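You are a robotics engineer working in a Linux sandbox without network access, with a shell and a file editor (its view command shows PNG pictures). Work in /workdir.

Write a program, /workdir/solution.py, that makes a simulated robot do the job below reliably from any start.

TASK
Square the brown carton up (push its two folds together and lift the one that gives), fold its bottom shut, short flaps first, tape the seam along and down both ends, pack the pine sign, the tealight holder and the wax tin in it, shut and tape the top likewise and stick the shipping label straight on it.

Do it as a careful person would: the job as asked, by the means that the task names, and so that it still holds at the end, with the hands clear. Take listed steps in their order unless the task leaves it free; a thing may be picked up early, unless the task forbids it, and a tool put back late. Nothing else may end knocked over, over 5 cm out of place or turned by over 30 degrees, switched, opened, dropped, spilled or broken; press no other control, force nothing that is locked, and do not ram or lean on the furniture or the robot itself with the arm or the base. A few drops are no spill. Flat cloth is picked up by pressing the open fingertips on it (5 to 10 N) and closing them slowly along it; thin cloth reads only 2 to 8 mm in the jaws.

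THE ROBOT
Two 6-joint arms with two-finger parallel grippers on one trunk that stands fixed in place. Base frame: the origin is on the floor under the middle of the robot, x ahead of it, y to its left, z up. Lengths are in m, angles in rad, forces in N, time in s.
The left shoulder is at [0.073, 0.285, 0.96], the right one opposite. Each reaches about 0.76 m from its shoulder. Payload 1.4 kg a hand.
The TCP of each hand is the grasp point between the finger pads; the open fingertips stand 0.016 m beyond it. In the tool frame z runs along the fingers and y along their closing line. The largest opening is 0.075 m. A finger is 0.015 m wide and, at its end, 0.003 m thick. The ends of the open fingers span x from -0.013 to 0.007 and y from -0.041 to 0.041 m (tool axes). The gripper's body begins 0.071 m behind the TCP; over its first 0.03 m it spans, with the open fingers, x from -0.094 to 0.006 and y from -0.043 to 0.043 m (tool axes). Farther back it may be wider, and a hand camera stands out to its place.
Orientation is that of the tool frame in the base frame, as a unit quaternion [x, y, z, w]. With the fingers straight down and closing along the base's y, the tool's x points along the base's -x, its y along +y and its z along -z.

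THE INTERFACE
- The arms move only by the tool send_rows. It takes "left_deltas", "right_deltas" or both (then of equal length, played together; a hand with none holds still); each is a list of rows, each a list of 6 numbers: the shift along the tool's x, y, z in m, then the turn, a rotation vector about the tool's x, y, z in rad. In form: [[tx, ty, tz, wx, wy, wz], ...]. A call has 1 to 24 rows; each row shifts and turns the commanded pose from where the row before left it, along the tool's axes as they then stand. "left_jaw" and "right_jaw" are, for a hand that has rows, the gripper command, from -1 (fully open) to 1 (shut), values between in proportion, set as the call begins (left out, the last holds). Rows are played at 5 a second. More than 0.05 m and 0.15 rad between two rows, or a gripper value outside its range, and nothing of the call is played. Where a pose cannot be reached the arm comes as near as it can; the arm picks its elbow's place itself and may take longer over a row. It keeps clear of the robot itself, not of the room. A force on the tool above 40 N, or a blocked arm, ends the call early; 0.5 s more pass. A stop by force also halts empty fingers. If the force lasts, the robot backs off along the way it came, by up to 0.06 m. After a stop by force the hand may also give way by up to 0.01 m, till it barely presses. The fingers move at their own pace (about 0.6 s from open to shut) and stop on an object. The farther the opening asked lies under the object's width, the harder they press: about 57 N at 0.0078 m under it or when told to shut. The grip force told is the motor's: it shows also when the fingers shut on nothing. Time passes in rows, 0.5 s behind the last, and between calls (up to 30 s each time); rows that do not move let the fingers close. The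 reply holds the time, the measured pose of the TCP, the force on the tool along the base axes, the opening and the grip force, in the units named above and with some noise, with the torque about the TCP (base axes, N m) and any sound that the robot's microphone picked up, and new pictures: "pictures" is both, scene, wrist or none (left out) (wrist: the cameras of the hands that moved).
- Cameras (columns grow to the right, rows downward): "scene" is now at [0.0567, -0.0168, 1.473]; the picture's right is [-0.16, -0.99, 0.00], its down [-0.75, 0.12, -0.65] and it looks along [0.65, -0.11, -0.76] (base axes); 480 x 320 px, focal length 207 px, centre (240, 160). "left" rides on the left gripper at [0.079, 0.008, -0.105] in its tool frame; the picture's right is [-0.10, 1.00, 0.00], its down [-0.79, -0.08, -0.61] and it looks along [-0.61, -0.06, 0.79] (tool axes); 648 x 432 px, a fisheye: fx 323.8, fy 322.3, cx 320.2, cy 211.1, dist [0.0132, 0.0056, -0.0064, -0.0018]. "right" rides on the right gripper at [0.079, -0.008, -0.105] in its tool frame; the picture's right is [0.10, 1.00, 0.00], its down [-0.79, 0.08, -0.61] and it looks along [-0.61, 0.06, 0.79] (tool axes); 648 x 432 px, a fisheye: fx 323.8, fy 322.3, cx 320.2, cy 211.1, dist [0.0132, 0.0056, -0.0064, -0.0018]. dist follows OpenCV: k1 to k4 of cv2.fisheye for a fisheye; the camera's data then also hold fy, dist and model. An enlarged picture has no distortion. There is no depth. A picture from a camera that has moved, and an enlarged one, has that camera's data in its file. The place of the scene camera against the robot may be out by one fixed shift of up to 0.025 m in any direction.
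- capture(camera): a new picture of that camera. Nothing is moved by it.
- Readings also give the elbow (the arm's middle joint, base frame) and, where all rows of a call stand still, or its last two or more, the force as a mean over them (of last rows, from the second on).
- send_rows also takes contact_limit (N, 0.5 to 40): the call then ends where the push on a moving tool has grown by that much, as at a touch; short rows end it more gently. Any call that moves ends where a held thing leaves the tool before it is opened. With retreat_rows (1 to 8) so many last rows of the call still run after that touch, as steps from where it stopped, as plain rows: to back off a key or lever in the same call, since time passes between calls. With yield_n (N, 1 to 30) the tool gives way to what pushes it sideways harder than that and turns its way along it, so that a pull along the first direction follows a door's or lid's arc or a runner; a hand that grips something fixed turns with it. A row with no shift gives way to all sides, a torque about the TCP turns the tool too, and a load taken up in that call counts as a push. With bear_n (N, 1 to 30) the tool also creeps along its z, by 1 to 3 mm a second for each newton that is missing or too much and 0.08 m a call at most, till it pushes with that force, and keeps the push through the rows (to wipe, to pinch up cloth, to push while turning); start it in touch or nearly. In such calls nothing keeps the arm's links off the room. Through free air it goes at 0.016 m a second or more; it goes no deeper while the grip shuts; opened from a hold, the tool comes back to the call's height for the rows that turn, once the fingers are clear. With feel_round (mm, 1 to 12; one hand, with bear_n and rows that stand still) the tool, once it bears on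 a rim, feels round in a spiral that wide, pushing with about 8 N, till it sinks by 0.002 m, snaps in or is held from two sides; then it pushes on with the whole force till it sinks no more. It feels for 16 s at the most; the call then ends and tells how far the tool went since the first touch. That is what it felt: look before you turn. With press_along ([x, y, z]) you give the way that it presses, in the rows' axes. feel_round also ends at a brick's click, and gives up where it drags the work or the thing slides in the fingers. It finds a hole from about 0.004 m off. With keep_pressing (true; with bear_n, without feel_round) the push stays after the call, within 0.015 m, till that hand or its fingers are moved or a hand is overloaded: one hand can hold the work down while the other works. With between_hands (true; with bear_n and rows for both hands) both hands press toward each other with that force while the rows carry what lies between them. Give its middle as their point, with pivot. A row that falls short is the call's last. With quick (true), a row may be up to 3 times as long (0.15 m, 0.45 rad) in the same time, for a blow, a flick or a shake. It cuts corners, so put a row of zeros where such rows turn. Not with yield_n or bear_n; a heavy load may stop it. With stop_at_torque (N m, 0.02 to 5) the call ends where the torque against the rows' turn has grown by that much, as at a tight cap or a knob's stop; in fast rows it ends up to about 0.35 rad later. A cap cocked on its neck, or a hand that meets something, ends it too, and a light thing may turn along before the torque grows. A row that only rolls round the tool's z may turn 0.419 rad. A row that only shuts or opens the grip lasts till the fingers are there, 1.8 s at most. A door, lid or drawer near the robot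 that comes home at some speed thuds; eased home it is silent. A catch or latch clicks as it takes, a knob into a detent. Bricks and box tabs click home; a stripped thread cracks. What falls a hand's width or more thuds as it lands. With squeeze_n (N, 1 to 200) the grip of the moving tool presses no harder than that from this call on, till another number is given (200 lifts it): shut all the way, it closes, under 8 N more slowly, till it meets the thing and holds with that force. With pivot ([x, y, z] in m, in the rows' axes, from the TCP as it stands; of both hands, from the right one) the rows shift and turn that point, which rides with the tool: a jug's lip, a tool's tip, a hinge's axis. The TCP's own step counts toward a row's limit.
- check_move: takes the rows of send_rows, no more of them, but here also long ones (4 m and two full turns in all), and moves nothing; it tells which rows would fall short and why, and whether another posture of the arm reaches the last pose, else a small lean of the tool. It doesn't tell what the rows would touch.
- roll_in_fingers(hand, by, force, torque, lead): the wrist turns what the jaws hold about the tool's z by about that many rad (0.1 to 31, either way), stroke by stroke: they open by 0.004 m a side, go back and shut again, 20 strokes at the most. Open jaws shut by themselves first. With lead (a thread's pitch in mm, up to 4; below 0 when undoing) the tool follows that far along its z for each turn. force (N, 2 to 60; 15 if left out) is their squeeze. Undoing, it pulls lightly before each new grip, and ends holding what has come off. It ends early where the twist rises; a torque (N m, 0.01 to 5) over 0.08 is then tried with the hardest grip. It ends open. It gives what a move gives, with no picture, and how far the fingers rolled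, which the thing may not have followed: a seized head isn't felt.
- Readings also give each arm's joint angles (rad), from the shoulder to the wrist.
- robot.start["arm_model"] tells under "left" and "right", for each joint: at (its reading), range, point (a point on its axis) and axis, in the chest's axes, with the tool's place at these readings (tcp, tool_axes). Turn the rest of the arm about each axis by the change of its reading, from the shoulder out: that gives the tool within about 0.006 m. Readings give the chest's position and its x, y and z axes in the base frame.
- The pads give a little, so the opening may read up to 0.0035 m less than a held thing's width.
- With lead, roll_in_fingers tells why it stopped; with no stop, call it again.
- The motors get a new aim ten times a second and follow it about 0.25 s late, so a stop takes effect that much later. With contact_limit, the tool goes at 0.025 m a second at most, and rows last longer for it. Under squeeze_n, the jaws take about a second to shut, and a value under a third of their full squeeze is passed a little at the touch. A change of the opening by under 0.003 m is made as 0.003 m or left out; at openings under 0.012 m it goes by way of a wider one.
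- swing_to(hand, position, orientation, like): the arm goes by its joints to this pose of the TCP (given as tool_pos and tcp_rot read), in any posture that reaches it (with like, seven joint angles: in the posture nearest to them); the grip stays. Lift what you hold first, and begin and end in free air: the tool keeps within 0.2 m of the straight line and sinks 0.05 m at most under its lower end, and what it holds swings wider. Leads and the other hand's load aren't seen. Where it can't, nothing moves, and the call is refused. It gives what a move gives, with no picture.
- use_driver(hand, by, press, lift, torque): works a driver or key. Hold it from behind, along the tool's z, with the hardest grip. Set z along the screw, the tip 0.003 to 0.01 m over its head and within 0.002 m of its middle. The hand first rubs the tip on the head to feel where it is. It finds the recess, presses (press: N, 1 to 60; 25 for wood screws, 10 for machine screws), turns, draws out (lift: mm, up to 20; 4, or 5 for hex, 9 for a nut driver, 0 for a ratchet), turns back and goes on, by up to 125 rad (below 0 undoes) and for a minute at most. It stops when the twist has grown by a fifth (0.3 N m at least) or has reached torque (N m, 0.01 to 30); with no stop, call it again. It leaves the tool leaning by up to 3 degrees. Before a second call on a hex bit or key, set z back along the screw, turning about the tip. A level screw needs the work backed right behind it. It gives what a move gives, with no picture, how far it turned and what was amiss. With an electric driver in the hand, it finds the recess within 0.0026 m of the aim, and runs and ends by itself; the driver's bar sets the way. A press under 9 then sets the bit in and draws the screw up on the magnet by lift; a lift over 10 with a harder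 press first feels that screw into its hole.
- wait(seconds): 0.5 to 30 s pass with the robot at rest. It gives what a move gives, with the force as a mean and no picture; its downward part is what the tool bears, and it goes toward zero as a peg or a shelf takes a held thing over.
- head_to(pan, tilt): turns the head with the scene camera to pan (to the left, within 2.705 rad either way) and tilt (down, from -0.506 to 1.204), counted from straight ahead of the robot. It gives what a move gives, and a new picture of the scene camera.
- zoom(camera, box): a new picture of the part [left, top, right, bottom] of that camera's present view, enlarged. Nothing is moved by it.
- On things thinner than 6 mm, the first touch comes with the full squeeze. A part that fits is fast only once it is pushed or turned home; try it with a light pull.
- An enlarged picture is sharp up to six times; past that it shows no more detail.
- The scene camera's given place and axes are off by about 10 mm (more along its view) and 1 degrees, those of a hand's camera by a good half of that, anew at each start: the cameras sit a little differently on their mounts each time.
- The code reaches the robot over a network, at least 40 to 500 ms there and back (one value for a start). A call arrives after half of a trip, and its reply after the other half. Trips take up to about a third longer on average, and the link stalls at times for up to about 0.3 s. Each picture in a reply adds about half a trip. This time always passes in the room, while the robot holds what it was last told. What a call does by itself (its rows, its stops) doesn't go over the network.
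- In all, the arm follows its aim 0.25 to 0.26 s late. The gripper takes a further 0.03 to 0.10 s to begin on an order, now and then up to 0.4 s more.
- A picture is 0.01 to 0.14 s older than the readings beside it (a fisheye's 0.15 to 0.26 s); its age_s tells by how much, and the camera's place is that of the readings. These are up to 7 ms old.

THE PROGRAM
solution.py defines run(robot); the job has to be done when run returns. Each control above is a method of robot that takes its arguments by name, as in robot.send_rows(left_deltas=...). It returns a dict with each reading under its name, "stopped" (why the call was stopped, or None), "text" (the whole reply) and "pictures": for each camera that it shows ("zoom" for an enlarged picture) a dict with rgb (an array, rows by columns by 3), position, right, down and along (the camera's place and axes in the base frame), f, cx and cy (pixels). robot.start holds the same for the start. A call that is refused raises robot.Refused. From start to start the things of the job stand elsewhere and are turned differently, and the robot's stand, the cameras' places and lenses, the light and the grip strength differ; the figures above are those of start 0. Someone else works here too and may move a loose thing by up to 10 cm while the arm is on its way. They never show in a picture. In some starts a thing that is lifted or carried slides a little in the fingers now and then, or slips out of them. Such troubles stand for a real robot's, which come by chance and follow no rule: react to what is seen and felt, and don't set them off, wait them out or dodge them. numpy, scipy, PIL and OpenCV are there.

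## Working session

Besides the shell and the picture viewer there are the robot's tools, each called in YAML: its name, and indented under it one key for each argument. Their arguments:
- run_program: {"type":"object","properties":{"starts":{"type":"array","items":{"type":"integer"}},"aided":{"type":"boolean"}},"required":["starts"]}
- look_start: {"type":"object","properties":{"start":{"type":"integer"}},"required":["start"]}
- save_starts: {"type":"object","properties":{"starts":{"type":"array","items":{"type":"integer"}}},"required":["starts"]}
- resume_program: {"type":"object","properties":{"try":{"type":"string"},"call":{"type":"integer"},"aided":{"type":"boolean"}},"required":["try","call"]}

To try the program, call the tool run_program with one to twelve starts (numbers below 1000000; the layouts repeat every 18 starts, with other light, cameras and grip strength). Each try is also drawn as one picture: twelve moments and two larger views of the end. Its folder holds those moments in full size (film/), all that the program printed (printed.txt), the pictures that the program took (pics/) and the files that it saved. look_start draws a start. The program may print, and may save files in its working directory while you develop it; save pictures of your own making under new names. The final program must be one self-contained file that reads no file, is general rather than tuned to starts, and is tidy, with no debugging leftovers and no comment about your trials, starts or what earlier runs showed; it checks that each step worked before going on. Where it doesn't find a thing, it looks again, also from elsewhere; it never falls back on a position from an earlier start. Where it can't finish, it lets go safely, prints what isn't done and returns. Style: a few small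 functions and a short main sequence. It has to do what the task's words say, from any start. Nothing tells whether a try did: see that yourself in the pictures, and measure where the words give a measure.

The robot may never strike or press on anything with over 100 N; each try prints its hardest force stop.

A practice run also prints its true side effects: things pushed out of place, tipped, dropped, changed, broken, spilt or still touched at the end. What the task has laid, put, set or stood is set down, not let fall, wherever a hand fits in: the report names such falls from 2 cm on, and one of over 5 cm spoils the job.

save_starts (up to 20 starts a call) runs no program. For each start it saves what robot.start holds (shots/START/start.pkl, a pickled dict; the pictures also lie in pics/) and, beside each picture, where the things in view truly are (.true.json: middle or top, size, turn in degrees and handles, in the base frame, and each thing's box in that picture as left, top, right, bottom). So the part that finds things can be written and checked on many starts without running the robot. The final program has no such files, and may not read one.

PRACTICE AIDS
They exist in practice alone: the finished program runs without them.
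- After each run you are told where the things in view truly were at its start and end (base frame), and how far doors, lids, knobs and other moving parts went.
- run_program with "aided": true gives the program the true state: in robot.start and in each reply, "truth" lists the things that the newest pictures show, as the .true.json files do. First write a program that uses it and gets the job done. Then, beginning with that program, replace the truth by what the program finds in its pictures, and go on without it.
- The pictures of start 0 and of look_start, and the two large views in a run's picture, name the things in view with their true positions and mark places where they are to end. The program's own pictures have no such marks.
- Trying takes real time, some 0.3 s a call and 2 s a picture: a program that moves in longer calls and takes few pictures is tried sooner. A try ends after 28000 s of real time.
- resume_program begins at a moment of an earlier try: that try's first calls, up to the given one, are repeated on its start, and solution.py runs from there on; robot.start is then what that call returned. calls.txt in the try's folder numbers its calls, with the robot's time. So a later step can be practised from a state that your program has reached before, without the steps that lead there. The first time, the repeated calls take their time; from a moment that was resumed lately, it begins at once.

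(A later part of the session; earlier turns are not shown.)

```bash
cd /workdir && cat src/h_tape.py
```

```text
# ---------------------------------------------------------------- the tape gun

CARRY_HOLDS = [handle_hold(1, *how) for how in ((75, 0.215, 0), (85, 0.219, 0.003), (95, 0.228, 0.008), (105, 0.24, 0.011))]
WORK_HOLD = handle_hold(-1, 75, 0.195, 0)
GUN_JAWS = 0.052


def hold_room(arms, hold, *guns):
    return arms.room(['gun', 'black board'], GUN_JAWS, left=[hold.pose(gun).back(by) for gun in guns for by in (0, 0.08)])


def carry_hold(arms, *guns):
    return max(CARRY_HOLDS, key=lambda hold: min(0.02, hold_room(arms, hold, *guns)))


def pick_gun(arms, eyes, hold):
    """Lift the gun; gives the hold as it has come out."""
    arms.arm['left'].take()
    gun = approach(arms, eyes.gun, lambda gun: dict(left=hold.pose(gun).back(0.07)), opening=GUN_JAWS)
    arms.move(step=0.012, rest=1, left=hold.pose(gun))
    expect(arms.held_up('left') < 0.016, 'the fingers do not get down round the handle')
    hold = hold._replace(at=hold.at - max(0, arms.held_up('left') - 0.002) * hold.axes[:, 2])  # DEV log(arms, 'pick held up %.0f' % (1000 * arms.held_up('left')))
    arms.move(rest=4, opening=0, left=hold.pose(gun))
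    expect(0.012 < arms.gap('left') < 0.035, 'the handle is not between the fingers')
    arms.arm['left'].take(*hold.load(), hold.pose(gun))
    arms.things.pop('gun')
    arms.move(step=0.012, left=hold.pose(gun).moved(0.03 * UP))
    return hold


def put_gun(arms, eyes, hold, gun):
    arms.set_down('left', hold.pose(gun), GUN_JAWS, 0.08)
    eyes.foresee_gun(gun)


def move_gun(arms, eyes, to):
    """Lay the gun at one of its places on its board."""
    place = eyes.gun_places[to]
    for _ in range(3):
        gun = eyes.gun()
        if norm(gun.block().middle - place.block().middle) < 0.025 and gun.axes[:, 0] @ place.axes[:, 0] > cos(12):
            return
        put_gun(arms, eyes, pick_gun(arms, eyes, carry_hold(arms, gun, place)), place)
        arms.park('left')
    raise Trouble('the tape gun is not in its place')


def gun_stand(arms, home):
    """Where the gun waits between jobs: across the free end of its board, so that both holds reach it."""
    board, carry = arms.things['black board'], carry_hold(arms, home)

    def lying(yaw, ahead, aside):
        return lying_gun([*(board.middle + board.axes @ [ahead, aside, 0])[:2], yaw])

    def merit(yaw, ahead, aside):
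        gun = lying(yaw, ahead, aside)
        beside_feeder = (arms.things['feeder'].gap(gun.roller + GUN_BALLS[:, :3] @ gun.axes.T) - GUN_BALLS[:, 3]).min()
        room = min(0.028, hold_room(arms, carry, gun) + 0.008, hold_room(arms, WORK_HOLD, gun), beside_feeder + 0.005)
        return room + 0.02 * aside - 0.00005 * abs(yaw + 80)

    return lying(*best(merit, (-95, -90, -85, -80, -75, -70, -60), np.arange(-0.085, -0.04, 0.01), (0.09, 0.065, 0.04, 0.025, 0.01, -0.01)))


def roller_at(box, hold, along, height, lean, push=0.0, press=0.0):
    """The gun upright in the seam's plane, its handle leaning toward the left end."""
    nose, way = -cos(lean) * UP - sin(lean) * box.along, cos(lean) * box.along - sin(lean) * UP
    gun = Gun(box.top + along * box.along + height * UP, np.column_stack([nose, -way, np.cross(way, nose)]))
    return hold.pose(gun, push * box.along - press * UP)


def sight_gun(arms, eyes, hold):
    """Measure how the gun really sits in the hand."""
    tcp, axes = arms.reading('left')
    gun = eyes.held_gun(hold.gun(tcp, axes))
    hold = Hold(axes.T @ (gun.roller - tcp), axes.T @ gun.axes)
    arms.arm['left'].take(*hold.load(), arms.arm['left'].origin)
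    return hold


def roll(arms, box, hold, *places, step=0.006, rest=1, trim=()):
    """Lead the roller through places and keep it over the seam. Gives the words for what was heard."""
    arms.heard.clear()
    arms.move(step=step, rest=rest, left=[roller_at(box, hold, *place) for place in places])
    arms.trim('left', box.across, *trim)
    return arms.heard.copy()


def tack(arms, box, hold):
    """A short strip across the middle of the seam keeps the flaps shut while the right hand makes way.
    Tells whether the tape was heard to take hold and to unroll."""
    go, low = functools.partial(roll, arms, box, hold), ROLLER - 0.004
    go((0.005, 0.028, 33), step=0.012, rest=2, trim=(UP, box.along))
    press = next((press for press in (7, 10, 13) if 'rip' in go((0.005, low, 33), (0.005, low, 33, 0, press), step=0.005)), 0)
    heard = go((0.04, low, 29, 0, press), step=0.01, trim=[box.along]) | go((0.08, low, 25, 0, press), step=0.01)
    go((0.08, ROLLER, 25), (0.08, 0.08, 25), (0.095, 0.12, 25), step=0.012, rest=0)
    return press and 'rip' in heard


def steady(box, across, force=0.0, height=0.0):
    """The right fingertips on the shut flaps: beside the seam with the hand leaning out of the gun's way, or on the seam."""
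    along, bearing, pitch = (np.interp(across, [0, 0.055], ends) for ends in ([-0.06, -0.04], [50, 40], [46, 35]))
    axes = frame(box.axes @ [-cos(pitch) * sin(bearing), cos(pitch) * cos(bearing), -sin(pitch)], UP)
    return Pose(box.top + along * box.along + across * box.across + height * UP, axes, -force * UP, np.array([-0.011, 0, 0.015]))


def run_strip(arms, eyes, hold):
    """One strip up the right end, along the seam and down the left end, cut off on the blade.
    Tells whether the tape was heard to unroll on both ends."""
    box, end, tail = eyes.box, HALF_LENGTH + CARD + ROLLER, 0.055

    def go(*places, **how):
        return roll(arms, box, hold, *places, **how)

    def takes_hold(depth, push):
        touch = go((-end - 0.012, -depth, 8), (-end - 0.002, -depth, 6), trim=[UP])
        return 'rip' in touch | go((-end, -depth, 6, push), rest=2)

    go((-end - 0.025, 0.04, 25), step=0.02)
    go((-end - 0.025, -0.046, 12), step=0.01, trim=(UP, box.along))
    expect(takes_hold(0.046, 6) or takes_hold(0.039, 7) or takes_hold(0.033, 9), 'the tape does not take hold')
    rising = go((-end, -0.022, 6, 5))
    early = go((-end, -0.002, 7, 5), trim=[UP])
    early |= go((-end, 0.004, 8, 3), (-end + 0.002, ROLLER, 10, 1), trim=[UP])
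    up_the_end = 'rip' in rising | early
    early |= go((-end + 0.012, ROLLER + 0.003, 14), (-end + 0.024, ROLLER + 0.002, 18), trim=[box.along])
    arms.arm['left'].bias = arms.arm['left'].bias * [1, 1, 0]
    for along, lean in ((-0.085, 20), (-0.03, 31), (0.03, 42), (0.085, 50)):
        early |= go((along, ROLLER, lean, 0, 7), step=0.01, trim=[box.along])
    arms.move(step=0.012, right=[steady(box, 0.055), steady(box, 0.055, 0, 0.035), steady(box, 0, 0, 0.035)])
    box = eyes.carton()
    arms.reach(right=steady(box, 0, 0, 0.015))
    arms.move(step=0.008, right=[steady(box, 0), steady(box, 0, 14)])
    early |= go((end - 0.02, ROLLER, 54, 0, 5), (end - 0.012, ROLLER, 58), trim=[box.along])
    early |= go((end - 0.002, ROLLER / 2, 61), (end, -0.008, 63), (end, -0.02, 63), trim=[UP])
    late = go((end, -0.022, 63, -5), (end, -0.037, 63, -6), trim=[UP])
    early |= late
    late |= go((end, -tail, 63, -6), trim=[UP])
    down_the_end = 'rip' in late and arms.lag('left')[2] > -0.02
    go((end, -tail, 28, -4), step=0.008)
    go((0.16, -0.03, 25), (0.17, 0.06, 20), step=0.012)
    return up_the_end and down_the_end and 'snap' not in early


def seal(arms, eyes):
    """Fold the long flaps shut and tape them."""
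    if eyes.carton().taped:
        slide(arms, eyes, eyes.site, taping_yaw(eyes.site) - 2)
        arms.park()
    else:
        shut_long_flaps(arms, eyes)
    hold = pick_gun(arms, eyes, WORK_HOLD)
    arms.move(left=arms.aim('left').moved(0.08 * UP))
    box = eyes.carton()
    arms.travel(left=roller_at(box, hold, 0.03, 0.05, 25))
    hold = sight_gun(arms, eyes, hold)
    if not box.taped:
        expect(tack(arms, box, hold), 'the tape does not take hold')
        arms.withdraw('right')
        expect(eyes.carton().flaps[NEAR] > 78, 'the tack does not hold')
        eyes.or_else = []
        box = eyes.carton(skew=90, flaps=SHUT, taped=True)
    expect(abs(box.yaw - taping_yaw(eyes.site)) < 14, 'the carton has turned')
    arms.travel(right=steady(box, 0.055, 0, 0.03), opening=0)
    arms.move(step=0.008, rest=1, right=[steady(box, 0.055), steady(box, 0.055, 14)])
    arms.move(rest=2, left=roller_at(box, hold, -0.06, 0.05, 15))
    hold = sight_gun(arms, eyes, hold)
    whole = run_strip(arms, eyes, hold)  # DEV print('STRIP', whole)
    arms.withdraw('right')
    put_gun(arms, eyes, hold, eyes.gun_places['stand'])
    arms.park()  # DEV eyes.carton(); ends(arms, eyes)
    expect(whole, 'the strip is not whole')
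```

View /workdir/runs/251_start2023/film.png

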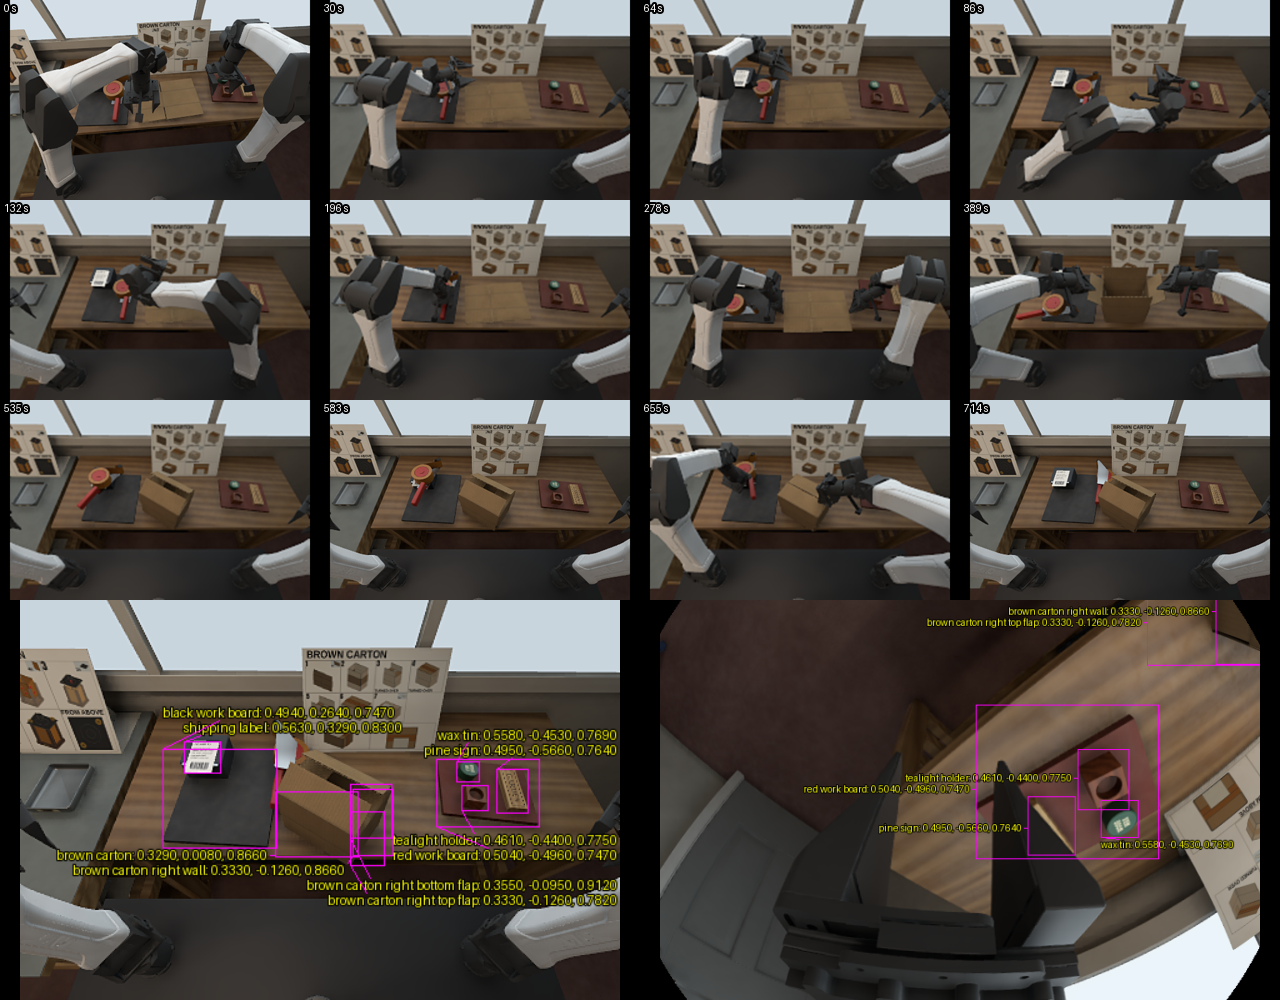

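View /workdir/runs/251_start2019/film.png

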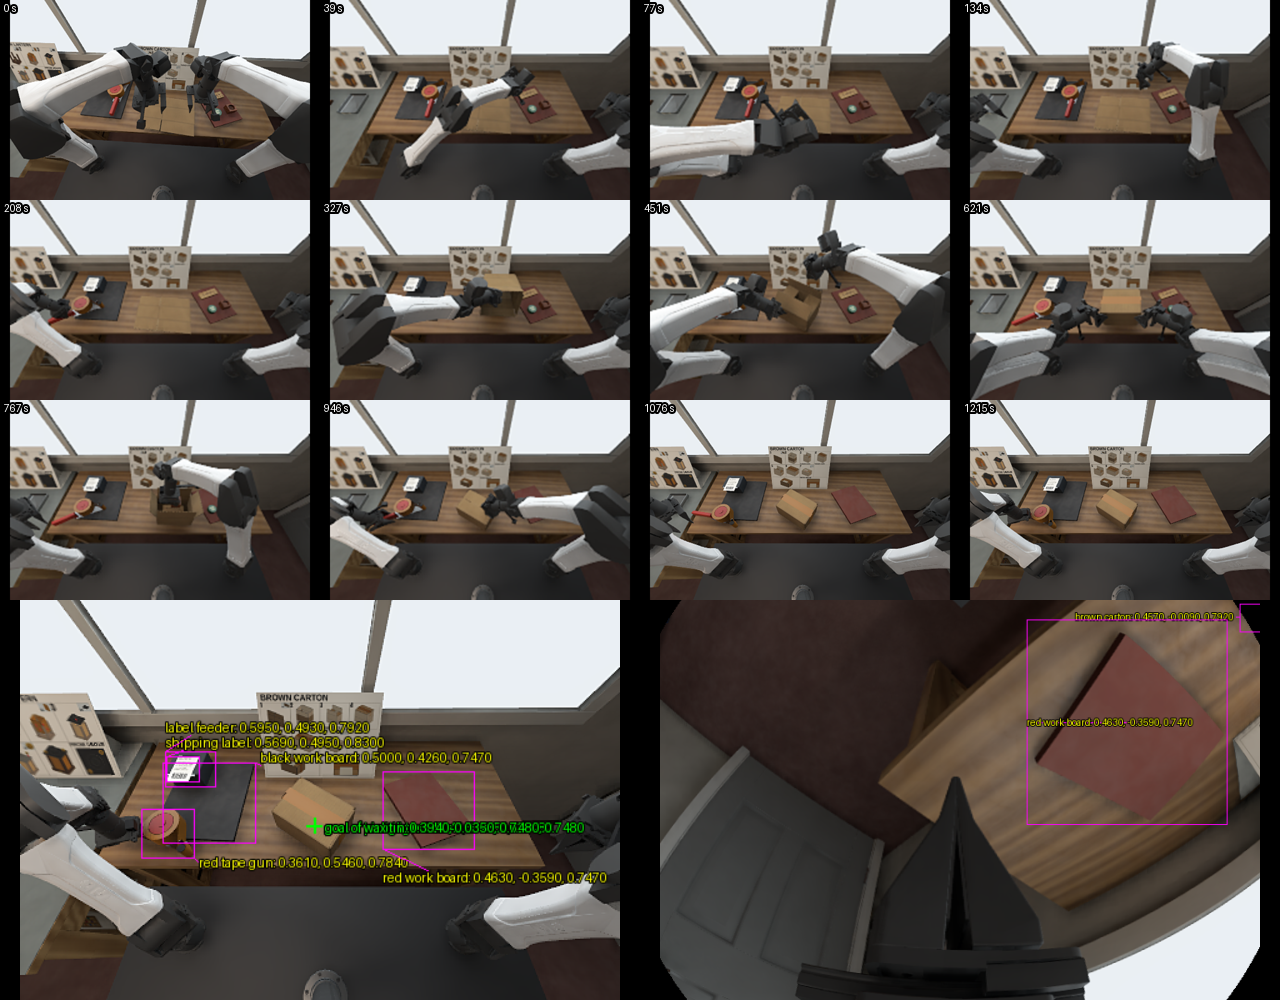

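```bash
cd /workdir && ls runs/251_start2019 runs/251_start2019/film; ls runs/251_start2019/pics | tail -60 | tr '\n' ' '; echo; tail -75 runs/251_start2019/calls.txt | cut -c1-230
```

```text
runs/251_start2019:
calls.txt
film
film.png
pics
printed.txt
solution.py

runs/251_start2019/film:
00_0s.png
01_39s.png
02_77s.png
03_134s.png
04_208s.png
05_327s.png
06_451s.png
07_621s.png
08_767s.png
09_946s.png
10_1076s.png
11_1215s.png
608_zoom.json 608_zoom.png 609_zoom.json 609_zoom.png 612_zoom.json 612_zoom.png 620_scene.json 620_scene.png 621_zoom.json 621_zoom.png 622_zoom.json 622_zoom.png 623_zoom.json 623_zoom.png 624_zoom.json 624_zoom.png 625_zoom.json 625_zoom.png 626_zoom.json 626_zoom.png 629_zoom.json 629_zoom.png 637_scene.json 637_scene.png 638_zoom.json 638_zoom.png 639_zoom.json 639_zoom.png 640_zoom.json 640_zoom.png 641_zoom.json 641_zoom.png 642_zoom.json 642_zoom.png 643_zoom.json 643_zoom.png 646_zoom.json 646_zoom.png 654_scene.json 654_scene.png 655_zoom.json 655_zoom.png 656_zoom.json 656_zoom.png 657_zoom.json 657_zoom.png 658_zoom.json 658_zoom.png 659_zoom.json 659_zoom.png 660_zoom.json 660_zoom.png 663_zoom.json 663_zoom.png 671_zoom.json 671_zoom.png 672_zoom.json 672_zoom.png 675_zoom.json 675_zoom.png 
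547 1075.6 s head_to
548 1075.9 s zoom
549 1076.4 s zoom
550 1077.0 s zoom
551 1077.6 s zoom
552 1078.0 s zoom
553 1078.4 s zoom
554 1084.3 s send_rows
555 1087.5 s send_rows
556 1087.7 s zoom
557 1090.1 s send_rows
558 1092.2 s send_rows
559 1094.4 s send_rows
560 1096.1 s send_rows
561 1097.8 s send_rows
562 1103.6 s send_rows
563 1106.2 s send_rows
564 1107.5 s head_to
565 1107.8 s zoom
566 1108.3 s zoom
567 1108.8 s zoom
568 1109.4 s zoom
569 1109.8 s zoom
570 1110.2 s zoom
571 1116.0 s send_rows
572 1119.1 s send_rows
573 1119.3 s zoom
574 1121.6 s send_rows
575 1123.7 s send_rows
576 1125.9 s send_rows
577 1127.7 s send_rows
578 1129.4 s send_rows
579 1135.0 s send_rows
580 1137.5 s send_rows
581 1138.7 s head_to
582 1139.0 s zoom
583 1139.4 s zoom
584 1140.0 s zoom
585 1140.5 s zoom
586 1141.0 s zoom
587 1141.4 s zoom
588 1147.2 s send_rows
589 1150.3 s send_rows
590 1150.6 s zoom
591 1152.9 s send_rows
592 1155.1 s send_rows
593 1157.4 s send_rows
594 1159.2 s send_rows
595 1160.9 s send_rows
596 1166.5 s send_rows
597 1169.0 s send_rows
598 1170.2 s head_to
599 1170.6 s zoom
600 1171.1 s zoom
601 1171.6 s zoom
602 1172.2 s zoom
603 1172.6 s zoom
604 1173.0 s zoom
605 1178.7 s send_rows
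606 1181.8 s send_rows
607 1182.0 s zoom
608 1184.4 s send_rows
609 1186.7 s send_rows
610 1189.1 s send_rows
611 1190.8 s send_rows
612 1192.5 s send_rows
613 1198.1 s send_rows
614 1200.7 s send_rows
615 1200.9 s zoom
616 1201.3 s zoom
617 1207.0 s send_rows
618 1210.1 s send_rows
619 1210.3 s zoom
620 1212.6 s send_rows
621 1214.8 s send_rows
```

```bash
cd /workdir && cat src/y_flow.py; cat src/b_arms.py
```

```text
# ---------------------------------------------------------------- the job


def look_round(arms, eyes):
    arms.park()
    eyes.survey()
    eyes.gauge_arms()
    eyes.take_stock()
    eyes.site = choose_site(arms, eyes.box)
    eyes.gun_places = dict(home=eyes.lying_gun, stand=gun_stand(arms, eyes.lying_gun))
    for name in GOODS:
        eyes.good(name)


STEPS = [('finding the things', look_round),
         ('laying the tape gun aside', move_gun, 'stand'),
         ('squaring the carton up', square_up),
         ('standing it bottom up', turn_to, BOTTOM_UP),
         ('easing the short bottom flaps', ease_bottom),
         ('folding the short bottom flaps', fold_short_flaps),
         ('shutting and taping the bottom', seal),
         ('turning the carton upright', turn_to, UPRIGHT),
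         ('opening it wide', open_up),
         *((f'packing the {name}', pack, name) for name in GOODS),
         ('folding the short top flaps', fold_short_flaps),
         ('shutting and taping the top', seal),
         ('putting the tape gun back', move_gun, 'home'),
         ('laying the label on', put_label),
         ('rubbing the label on', rub_label)]
TRIES = 5


def let_go(arms, eyes):
    """Ease off, put back what is carried and take both hands out of the way."""
    for hand, arm in arms.arm.items():
        arm.bias = ZERO
        if arm.origin is not None and arms.gap(hand) < 0.01:
            arm.take()
    arms.things['carton'] = eyes.box.block()._replace(half=eyes.box.block().half + 0.02)
    pinching = {hand: 0.03 for hand, arm in arms.arm.items() if arm.origin is None and arm.opening < 0.0005 < arms.gap(hand)}
    with contextlib.suppress(Trouble):
        arms.move(rest=3, opening=pinching, **{hand: Pose(arms.where(hand, TIP), arms.reading(hand)[1]) for hand in SIDE})
    for hand, arm in arms.arm.items():
        for _ in range(4):
            with contextlib.suppress(Trouble):
                arms.withdraw(hand)
            if arms.things['carton'].gap(arms.where(hand)) > 0.02:
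                break
        if arm.origin is not None:
            arms.move(step=0.015, **{hand: arms.aim(hand).moved(0.06 * UP)})
            arms.set_down(hand, arm.origin, 0.075)
    arms.park()


def attempt(arms, eyes, title, step, *what):
    """Do a step; after trouble, let go, look at everything anew and try it again. Tells whether it is done."""
    for count in range(TRIES):
        eyes.retries = count
        try:
            if count:
                let_go(arms, eyes)
            if count and step is not look_round:
                eyes.take_stock()
            step(arms, eyes, *what)
            eyes.or_else = []
            return True
        except Exception as trouble:
            print(f'Trouble {title}: {trouble}')  # DEV troubled(arms, eyes, title, trouble)
    return False
# ---------------------------------------------------------------- the arms

LOW = np.array([-2.5, -1.536, 0.3, -1.536, -1.536, -2.059])
HIGH = np.array([2.5, 2.059, 3.054, 1.536, 1.536, 2.059])
EASY_LOW = np.where(np.arange(6) == 2, 0.8, LOW)  # a straighter elbow makes the joints' friction read as a large force
DRAG = np.array([0.005, 0.016, 0.019, 0.02, 0.018, 0.013])
STIFFNESS = np.array([80.0, 80, 80, 10, 10, 10])
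PLATE = Block(np.array([-0.04, 0, 0.875]), np.eye(3), np.array([0.2, 0.42, 0.022]))
PALM = [(x, y, -0.085, 0.016) for x in (-0.08, -0.044, -0.008) for y in (-0.035, 0, 0.035)]
PALM += [(0.085, 0, -0.112, 0.022), (0.04, 0, -0.12, 0.01), (-0.044, 0, -0.11, 0.03), (-0.044, 0, -0.166, 0.03)]
FINGER = np.array([(-0.044, 0.034, -0.068, 0.014), (-0.032, 0.021, -0.046, 0.014), (-0.018, 0.008, -0.022, 0.011)])
BODY_BALLS = 11 + len(PALM) + 2 * len(FINGER) + 2


# How far each arm's six joints and its shoulder are from what the robot takes them to be; see Eyes.gauge_arms.
AS_TOLD = np.zeros(9)
FAULTS = dict.fromkeys(SIDE, AS_TOLD)


def shoulder(hand, fault):
    return fault[6:] + [0.06, 0.3 * SIDE[hand], 0.96]


def chain(hand, q, fault=None):
    """The tool's place and axes, and points along the arm, for the motors' angles q."""
    fault = FAULTS[hand] if fault is None else fault
    yaw, lift, elbow, pitch, side, roll = np.moveaxis(q + fault[:6], -1, 0)[..., None]
    out = np.cos(yaw) * AHEAD + np.sin(yaw) * LEFT

    def ray(angle):
        return np.cos(angle) * out + np.sin(angle) * UP

    fore = np.pi / 2 - lift - elbow
    points = [shoulder(hand, fault) + 0.02 * out]
    for length, angle in ((0.264, fore + elbow), (0.06, fore + np.pi / 2), (0.245, fore), (0.074, fore - pitch)):
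        points.append(points[-1] + length * ray(angle))
    z = np.cos(side) * ray(fore - pitch) + np.sin(side) * np.cross(UP, out)
    under = ray(fore - pitch - np.pi / 2)
    x = np.cos(roll) * under + np.sin(roll) * np.cross(z, under)
    return points[-1] + 0.044 * x + 0.1662 * z, np.stack([x, np.cross(z, x), z], -1), points


def solve(hand, tcp, axes, fault=None):
    """The motors' angles for a pose, and by how much the tightest joint keeps within its range."""
    fault = FAULTS[hand] if fault is None else fault
    x, z = axes[..., 0], axes[..., 2]
    w = tcp - 0.1662 * z - 0.044 * x - shoulder(hand, fault)
    out = unit(w * [1, 1, 0])
    side = np.arcsin(np.clip((z * np.cross(UP, out)).sum(-1), -1, 1))
    dip = np.arctan2(-z[..., 2], (z * out).sum(-1))
    r, h = norm(w[..., :2]) - 0.02 - 0.074 * np.cos(dip), w[..., 2] + 0.074 * np.sin(dip)
    a, b, d = 0.264, np.hypot(0.245, 0.06), np.hypot(r, h)
    upper = np.arctan2(h, r) + np.arccos(np.clip((a * a + d * d - b * b) / (2 * a * d), -1, 1))
    fore = np.arctan2(h - a * np.sin(upper), r - a * np.cos(upper)) - np.arctan2(0.06, 0.245)
    under = -np.sin(dip)[..., None] * out - np.cos(dip)[..., None] * UP
    roll = np.arctan2((x * np.cross(z, under)).sum(-1), (x * under).sum(-1))
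    q = np.stack([np.arctan2(w[..., 1], w[..., 0]), np.pi / 2 - upper, upper - fore, dip + fore, side, roll], -1) - fault[:6]
    return q, np.minimum(np.minimum(q - LOW, HIGH - q).min(-1), 10 * (a + b - d))


def joints(hand, poses):
    return solve(hand, np.array([p.tcp for p in poses]), np.array([p.axes for p in poses]))


def jacobian(hand, q, at):
    tcp, axes, _ = chain(hand, q + 1e-4 * np.eye(7, 6))
    points = tcp + axes @ at
    return (points[:6] - points[6]) / 1e-4


def sag(hand, q):
    """How far the joints hang below their motors, by their play and under the arm's weight."""
    tcp, axes, (root, elbow, bend, wrist, knuckle) = chain(hand, q + 1e-4 * np.eye(7, 6))
    energy = (7.4 * (root + elbow) + 4.9 * (bend + wrist) + 3.9 * (wrist + knuckle) + 7.8 * (tcp + axes @ [-0.035, 0, -0.105])) @ UP
    torque = (energy[6] - energy[:6]) / 1e-4
    return 0.06 * torque / STIFFNESS + 0.004 * np.tanh(torque / 0.1)


def balls(hand, q, opening=0.0, held=(), fault=None):
    """Balls (x, y, z, radius) that fill the arm, the hand and what it holds, all but the fingertips."""
    tcp, axes, (root, elbow, bend, wrist, knuckle) = chain(hand, q, fault)
    fingers = [(FINGER + [0, opening / 2, 0, 0]) * [1, k, 1, 1] for k in (-1, 1)]
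    tool = np.vstack([PALM, *fingers, np.reshape(held, (-1, 4))])
    links = [(root, elbow, k, 0.042) for k in (0.4, 0.7, 1)] + [(bend, wrist, k / 6, 0.037) for k in range(7)]
    links += [(wrist, knuckle, 0.6, 0.042)]
    middles = np.concatenate([np.stack([a + k * (b - a) for a, b, k, _ in links], -2),
                              tcp[..., None, :] + tool[:, :3] @ np.swapaxes(axes, -1, -2)], -2)
    radii = np.broadcast_to([link[3] for link in links] + list(tool[:, 3]), middles.shape[:-1])
    return np.concatenate([middles, radii[..., None]], -1)


def apart(a, b):
    a, b = a[..., :, None, :], b[..., None, :, :]
    return (norm(a[..., :3] - b[..., :3]) - a[..., 3] - b[..., 3]).min((-1, -2))


class Arm:
    """One soft arm. It is led ahead of its joints' friction and bent by the force that is wanted."""

    def __init__(self, name, q):
        self.name = name
        self.opening = 0.075
        self.take()
        self.restart(q)

    def pose(self, q):
        return chain(self.name, q + sag(self.name, q))[:2]

    def restart(self, q, sure=False):
        tcp, axes = self.pose(q)
        self.command, self.aim, self.sure = chain(self.name, q, AS_TOLD)[:2], Pose(tcp + axes @ TIP, axes), sure
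        self.lead, self.bias = np.zeros(6), ZERO

    def take(self, held=(), weight=0.0, weight_at=ZERO, origin=None):
        """Note the load, as balls in the tool's axes, and the pose in which it was taken."""
        self.held, self.weight, self.weight_at, self.origin = held, weight, weight_at, origin

    def balls(self, q):
        tips = [(-0.003, k * self.opening / 2, 0.008, 0.01) for k in (-1, 1)]
        return balls(self.name, q, self.opening, [*tips, *self.held])

    def row(self, aim):
        """Step the command toward aim, and give that step as a row."""
        before, q = joints(self.name, [self.aim, aim])[0]
        self.aim, self.lead = aim, np.clip(self.lead + 8 * (q - before), -DRAG, DRAG)
        torque = jacobian(self.name, q, aim.at) @ aim.force + self.weight * jacobian(self.name, q, self.weight_at) @ UP
        q = solve(self.name, aim.tcp + self.bias, aim.axes)[0] - sag(self.name, q) + self.lead + torque / STIFFNESS
        tcp, axes, _ = chain(self.name, np.clip(q, LOW + 0.02, HIGH - 0.02), AS_TOLD)
        p, R = self.command
        shift, spin = R.T @ (tcp - p), Rot.from_matrix(R.T @ axes).as_rotvec()
        k = 1 / max(1, norm(shift) / 0.049, norm(spin) / 0.148)
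        self.command = p + k * R @ shift, R @ Rot.from_rotvec(k * spin).as_matrix()
        return [float(k * v) for v in (*shift, *spin)]


def of_hand(value, hand):
    return value.get(hand) if isinstance(value, dict) else value


def between(a, b, k):
    start = a.tcp + a.axes @ b.at
    spin = Rot.from_matrix(a.axes.T @ b.axes).as_rotvec()
    return Pose(start + k * (b.point - start), a.axes @ Rot.from_rotvec(k * spin).as_matrix(),
                a.force + k * (b.force - a.force), b.at)


def row_count(a, b, step):
    shift = norm(a.tcp + a.axes @ b.at - b.point) / step
    spin = Rot.from_matrix(a.axes.T @ b.axes).magnitude() / min(0.13, 0.06 + 3 * step)
    return int(np.ceil(max(1, shift, spin, norm(b.force - a.force) / 2.5) - 1e-6))


class Arms:
    """Both arms, the newest readings, and the things that the arms have to keep clear of."""

    def __init__(self, robot):
        self.robot, self.reply, self.things, self.heard = robot, robot.start, {}, set()
        self.arm = {hand: Arm(hand, self.angles(hand)) for hand in SIDE}
        self.chance = np.random.default_rng(0)

    def angles(self, hand):
        return solve(hand, np.array(self.reply[hand + '_tool_pos']), Rot.from_quat(self.reply[hand + '_tcp_rot']).as_matrix(), AS_TOLD)[0]

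    def reading(self, hand):
        return self.arm[hand].pose(self.angles(hand))

    def aim(self, hand):
        return self.arm[hand].aim

    def where(self, hand, at=None):
        tcp, axes = self.reading(hand)
        return tcp + axes @ (self.aim(hand).at if at is None else at)

    def lag(self, hand):
        return self.aim(hand).point - self.where(hand)

    def held_up(self, hand):
        return (self.where(hand, ZERO) - self.aim(hand).tcp)[2]

    def span(self):
        return norm(self.where('left') - self.where('right'))

    def gap(self, hand):
        return self.reply[hand + '_finger_gap']

    def body(self, hand):
        return self.arm[hand].balls(self.angles(hand))

    def move(self, step=0.03, rest=0, opening=None, **ways):
        """Lead each named hand through its pose or list of poses; two hands keep in step."""
        ways, aims = {h: [self.aim(h)] + ([w] if isinstance(w, Pose) else list(w)) for h, w in ways.items()}, []
        for i in range(1, min(map(len, ways.values()))):
            count = max(row_count(w[i - 1], w[i], step) for w in ways.values())
            aims += [{hand: between(w[i - 1], w[i], (k + 1) / count) for hand, w in ways.items()} for k in range(count)]
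        aims += aims[-1:] * rest
        jaws = {hand: of_hand(opening, hand) for hand in ways if of_hand(opening, hand) is not None}
        for hand, width in jaws.items():
            self.arm[hand].opening = width
        while aims:
            aims = aims[self.play(aims[:24], jaws):]

    def play(self, aims, jaws):
        """Send one row for each of the aims, and tell how many were played. That open fingers lose touch is no trouble."""
        arms = [self.arm[hand] for hand in aims[0]]
        self.reply = self.robot.send_rows(**{arm.name + '_deltas': [arm.row(aim[arm.name]) for aim in aims] for arm in arms},
                                          **{hand + '_jaw': 1 - width / 0.0375 for hand, width in jaws.items()})
        self.heard.update(re.findall(r'\w+', ' '.join(re.findall(r'^heard.*', self.reply['text'], re.M))))
        short = re.findall(r'(\w+) hand out of reach.*?: row ([\d, ]+).*?short by ([\d.]+)', self.reply['text'])
        if not self.reply['stopped'] and all(len(rows.split()) * float(by) < 0.015 for _, rows, by in short):
            for hand, _, _ in short:
                self.arm[hand].sure = False
            return len(aims)
        lost = re.search(r'row (\d+) \((\w+) hand\): the held thing left', self.reply['stopped'] or '')
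        if lost and lost[2] in SIDE and self.arm[lost[2]].opening > 0:
            for hand, arm in self.arm.items():
                arm.command, arm.aim = chain(hand, self.angles(hand), AS_TOLD)[:2], aims[:int(lost[1])][-1].get(hand, arm.aim)
            return int(lost[1])
        for hand, arm in self.arm.items():
            arm.sure = False
            if lost or arm in arms:
                arm.restart(self.angles(hand))
        raise Trouble('the arm was stopped: ' + (self.reply['stopped'] or 'out of reach'))

    def grip(self, **openings):
        self.move(rest=4, opening=openings, **{hand: self.aim(hand) for hand in openings})

    def trim(self, hand, *directions):
        """Make up for what the hand lags behind its aim, in all directions or in the given ones."""
        lag, arm = self.lag(hand), self.arm[hand]
        arm.bias = np.clip(arm.bias + 0.8 * (sum(d * (d @ lag) for d in directions) if directions else lag), -0.03, 0.03)

    def reach(self, step=0.012, **poses):
        """Move hands through free air to their poses, and make up for what they fall short."""
        self.move(step=step, rest=1, **poses)
        for _ in range(2):
            if max(norm(self.lag(hand)) for hand in poses) < 0.005:
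                return
            for hand in poses:
                self.trim(hand)
            self.move(rest=2, **poses)

    def clearance(self, body, ignore=()):
        middles, radii = body[..., :3], body[..., 3]
        gaps = [thing.gap(middles) for name, thing in self.things.items() if name not in ignore]
        gaps = np.min([middles[..., 2] - TABLE, PLATE.gap(middles), *gaps], 0) - radii
        return np.minimum(gaps.min(-1), apart(body[..., :2, :], body[..., 11:, :]))

    def room(self, ignore=(), opening=0.0, **ways):
        """How much room (m) the arms have in the tightest of these poses; a joint near its end counts as tight."""
        rooms, bodies = [], []
        for hand, poses in ways.items():
            q, margin = joints(hand, poses)
            width = of_hand(opening, hand)
            bodies.append(balls(hand, q, width, self.arm[hand].held))
            believed = balls(hand, q, width, fault=AS_TOLD)
            rooms += [margin.min() / 6, self.clearance(bodies[-1], ignore).min(), (PLATE.gap(believed[..., :3]) - believed[..., 3]).min()]
        return min(rooms + [apart(*bodies).min() + 0.01] if len(bodies) == 2 else rooms)

    def route(self, hand, goal, other, ignore):
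        """Joint angles along a smooth way to goal that keeps clear of the things and of the other arm's way."""
        arm, t = self.arm[hand], np.linspace(0, 1, len(other))[:, None]
        a, b = np.clip(joints(hand, [arm.aim, goal])[0], LOW, HIGH)
        low = np.min([a, b, EASY_LOW], 0)

        def way(bends):
            return np.clip(a + t * (b - a) + 3 * t * (1 - t) * ((1 - t) * bends[:, :1] + t * bends[:, 1:]), low, HIGH)

        def shortfall(bends):
            body = arm.balls(way(bends))
            gaps = np.minimum(self.clearance(body, ignore), apart(body[..., 5::2, :], other[..., 5::2, :]) - 0.015)
            need = np.minimum(gaps[0, 0] + 0.12 * t.T, gaps[0, -1] + 0.12 * (1 - t.T))
            return np.maximum(np.minimum(need, 0.03) - gaps, 0).max(1)

        raised = np.array([joints(hand, [pose.back(0.02).moved(by * UP) for pose in (arm.aim, goal)])[0] for by in (0.05, 0.12)])
        tries = np.concatenate([np.zeros((1, 2, 6)), raised - [(2 * a + b) / 3, (a + 2 * b) / 3]])
        for spread in (0.35, 0.35, 0.25, 0.25, 0.15, 0.15, 0.1, 0.1):
            best = tries[None, np.argmin(100 * shortfall(tries) + 0.2 * norm(tries).sum(1))]
            if shortfall(best)[0] < 0.002:
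                break
            tries = np.concatenate([best, best + spread * self.chance.normal(size=(100, 2, 6))])
        return way(best)[0]

    def travel(self, opening=None, ignore=(), **goals):
        """Bring hands through free air to their goals, and settle them there."""
        for hand in goals:
            self.arm[hand].opening = max(self.arm[hand].opening, of_hand(opening, hand) or 0)
            if not self.arm[hand].sure:
                self.resume(hand)
        bodies, ways = {hand: np.repeat(self.body(hand)[None], 17, 0) for hand in SIDE}, {}
        for hand, goal in goals.items():
            ways[hand] = self.route(hand, goal, bodies[OTHER[hand]], ignore)
            bodies[hand] = self.arm[hand].balls(ways[hand])
            self.arm[hand].bias = ZERO
        stride = max(np.abs(np.diff(q, axis=0)).max() for q in ways.values())
        every = max(k for k in (1, 2, 4) if k == 1 or k * stride < 0.12)
        for hand, q in ways.items():
            tcp, axes, _ = chain(hand, q[every:-1:every])
            ways[hand] = [Pose(p, R, ZERO, ZERO) for p, R in zip(tcp, axes)] + [goals[hand]]
        self.move(step=0.045, rest=1, opening=opening, **ways)
        for hand in goals:
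            self.trim(hand)

    def resume(self, hand):
        """Tell the arm its pose anew, as the command is not known after a stop."""
        q = np.clip(self.angles(hand), LOW + 0.02, HIGH - 0.02)
        tcp, axes, _ = chain(hand, q, AS_TOLD)
        with contextlib.suppress(self.robot.Refused):
            self.reply = self.robot.swing_to(hand=hand, position=tcp.tolist(), orientation=Rot.from_matrix(axes).as_quat().tolist())
            self.arm[hand].restart(q, sure=True)

    def withdraw(self, *hands, by=0.04):
        """Ease off, and draw the fingers back and up out of the work."""
        aims = {hand: self.aim(hand).pushing(ZERO) for hand in hands}
        self.move(step=0.015, **{hand: [aim, aim.back(by).moved(0.4 * by * UP)] for hand, aim in aims.items()})

    def set_down(self, hand, pose, opening, above=0.045):
        """Lower the load at a pose till it is borne, and let it go."""
        self.travel(**{hand: pose.moved(above * UP)})
        for height in (0.022, 0.011, 0.002, -0.007):
            self.move(step=0.006, rest=1, **{hand: pose.moved(height * UP)})  # DEV log(self, 'down %.0f held up %.0f F%s' % (1000 * height, 1000 * self.held_up(hand), fmt(self.reply[hand + '_force'])))
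            if self.held_up(hand) > 0.006:
                break
        pose = pose.moved((height + self.held_up(hand) - 0.002) * UP)
        self.arm[hand].take()
        self.move(**{hand: pose})
        self.grip(**{hand: opening})
        self.move(step=0.02, **{hand: pose.back(0.08)})

    def park(self, *hands, aside=0.5):
        """Take hands up and aside, out of the head's view."""
        self.travel(**{h: Pose(np.array([0.22, aside * SIDE[h], 0.975]), down(np.interp(aside, [0.1, 0.5], [-45, 50]) * SIDE[h])) for h in hands or SIDE})


def down(yaw=0.0):
    """Fingers straight down, the hand's camera on the side that is nearest at yaw 0."""
    return yawed(yaw) @ np.diag([-1.0, 1, -1])


def in_step(*moments):
    return {hand: [moment[hand] for moment in moments] for hand in moments[0]}


def best(score, *choices):
    """The combination of choices that scores highest; of equals, the first."""
    return max(itertools.product(*choices), key=lambda c: score(*c))
```

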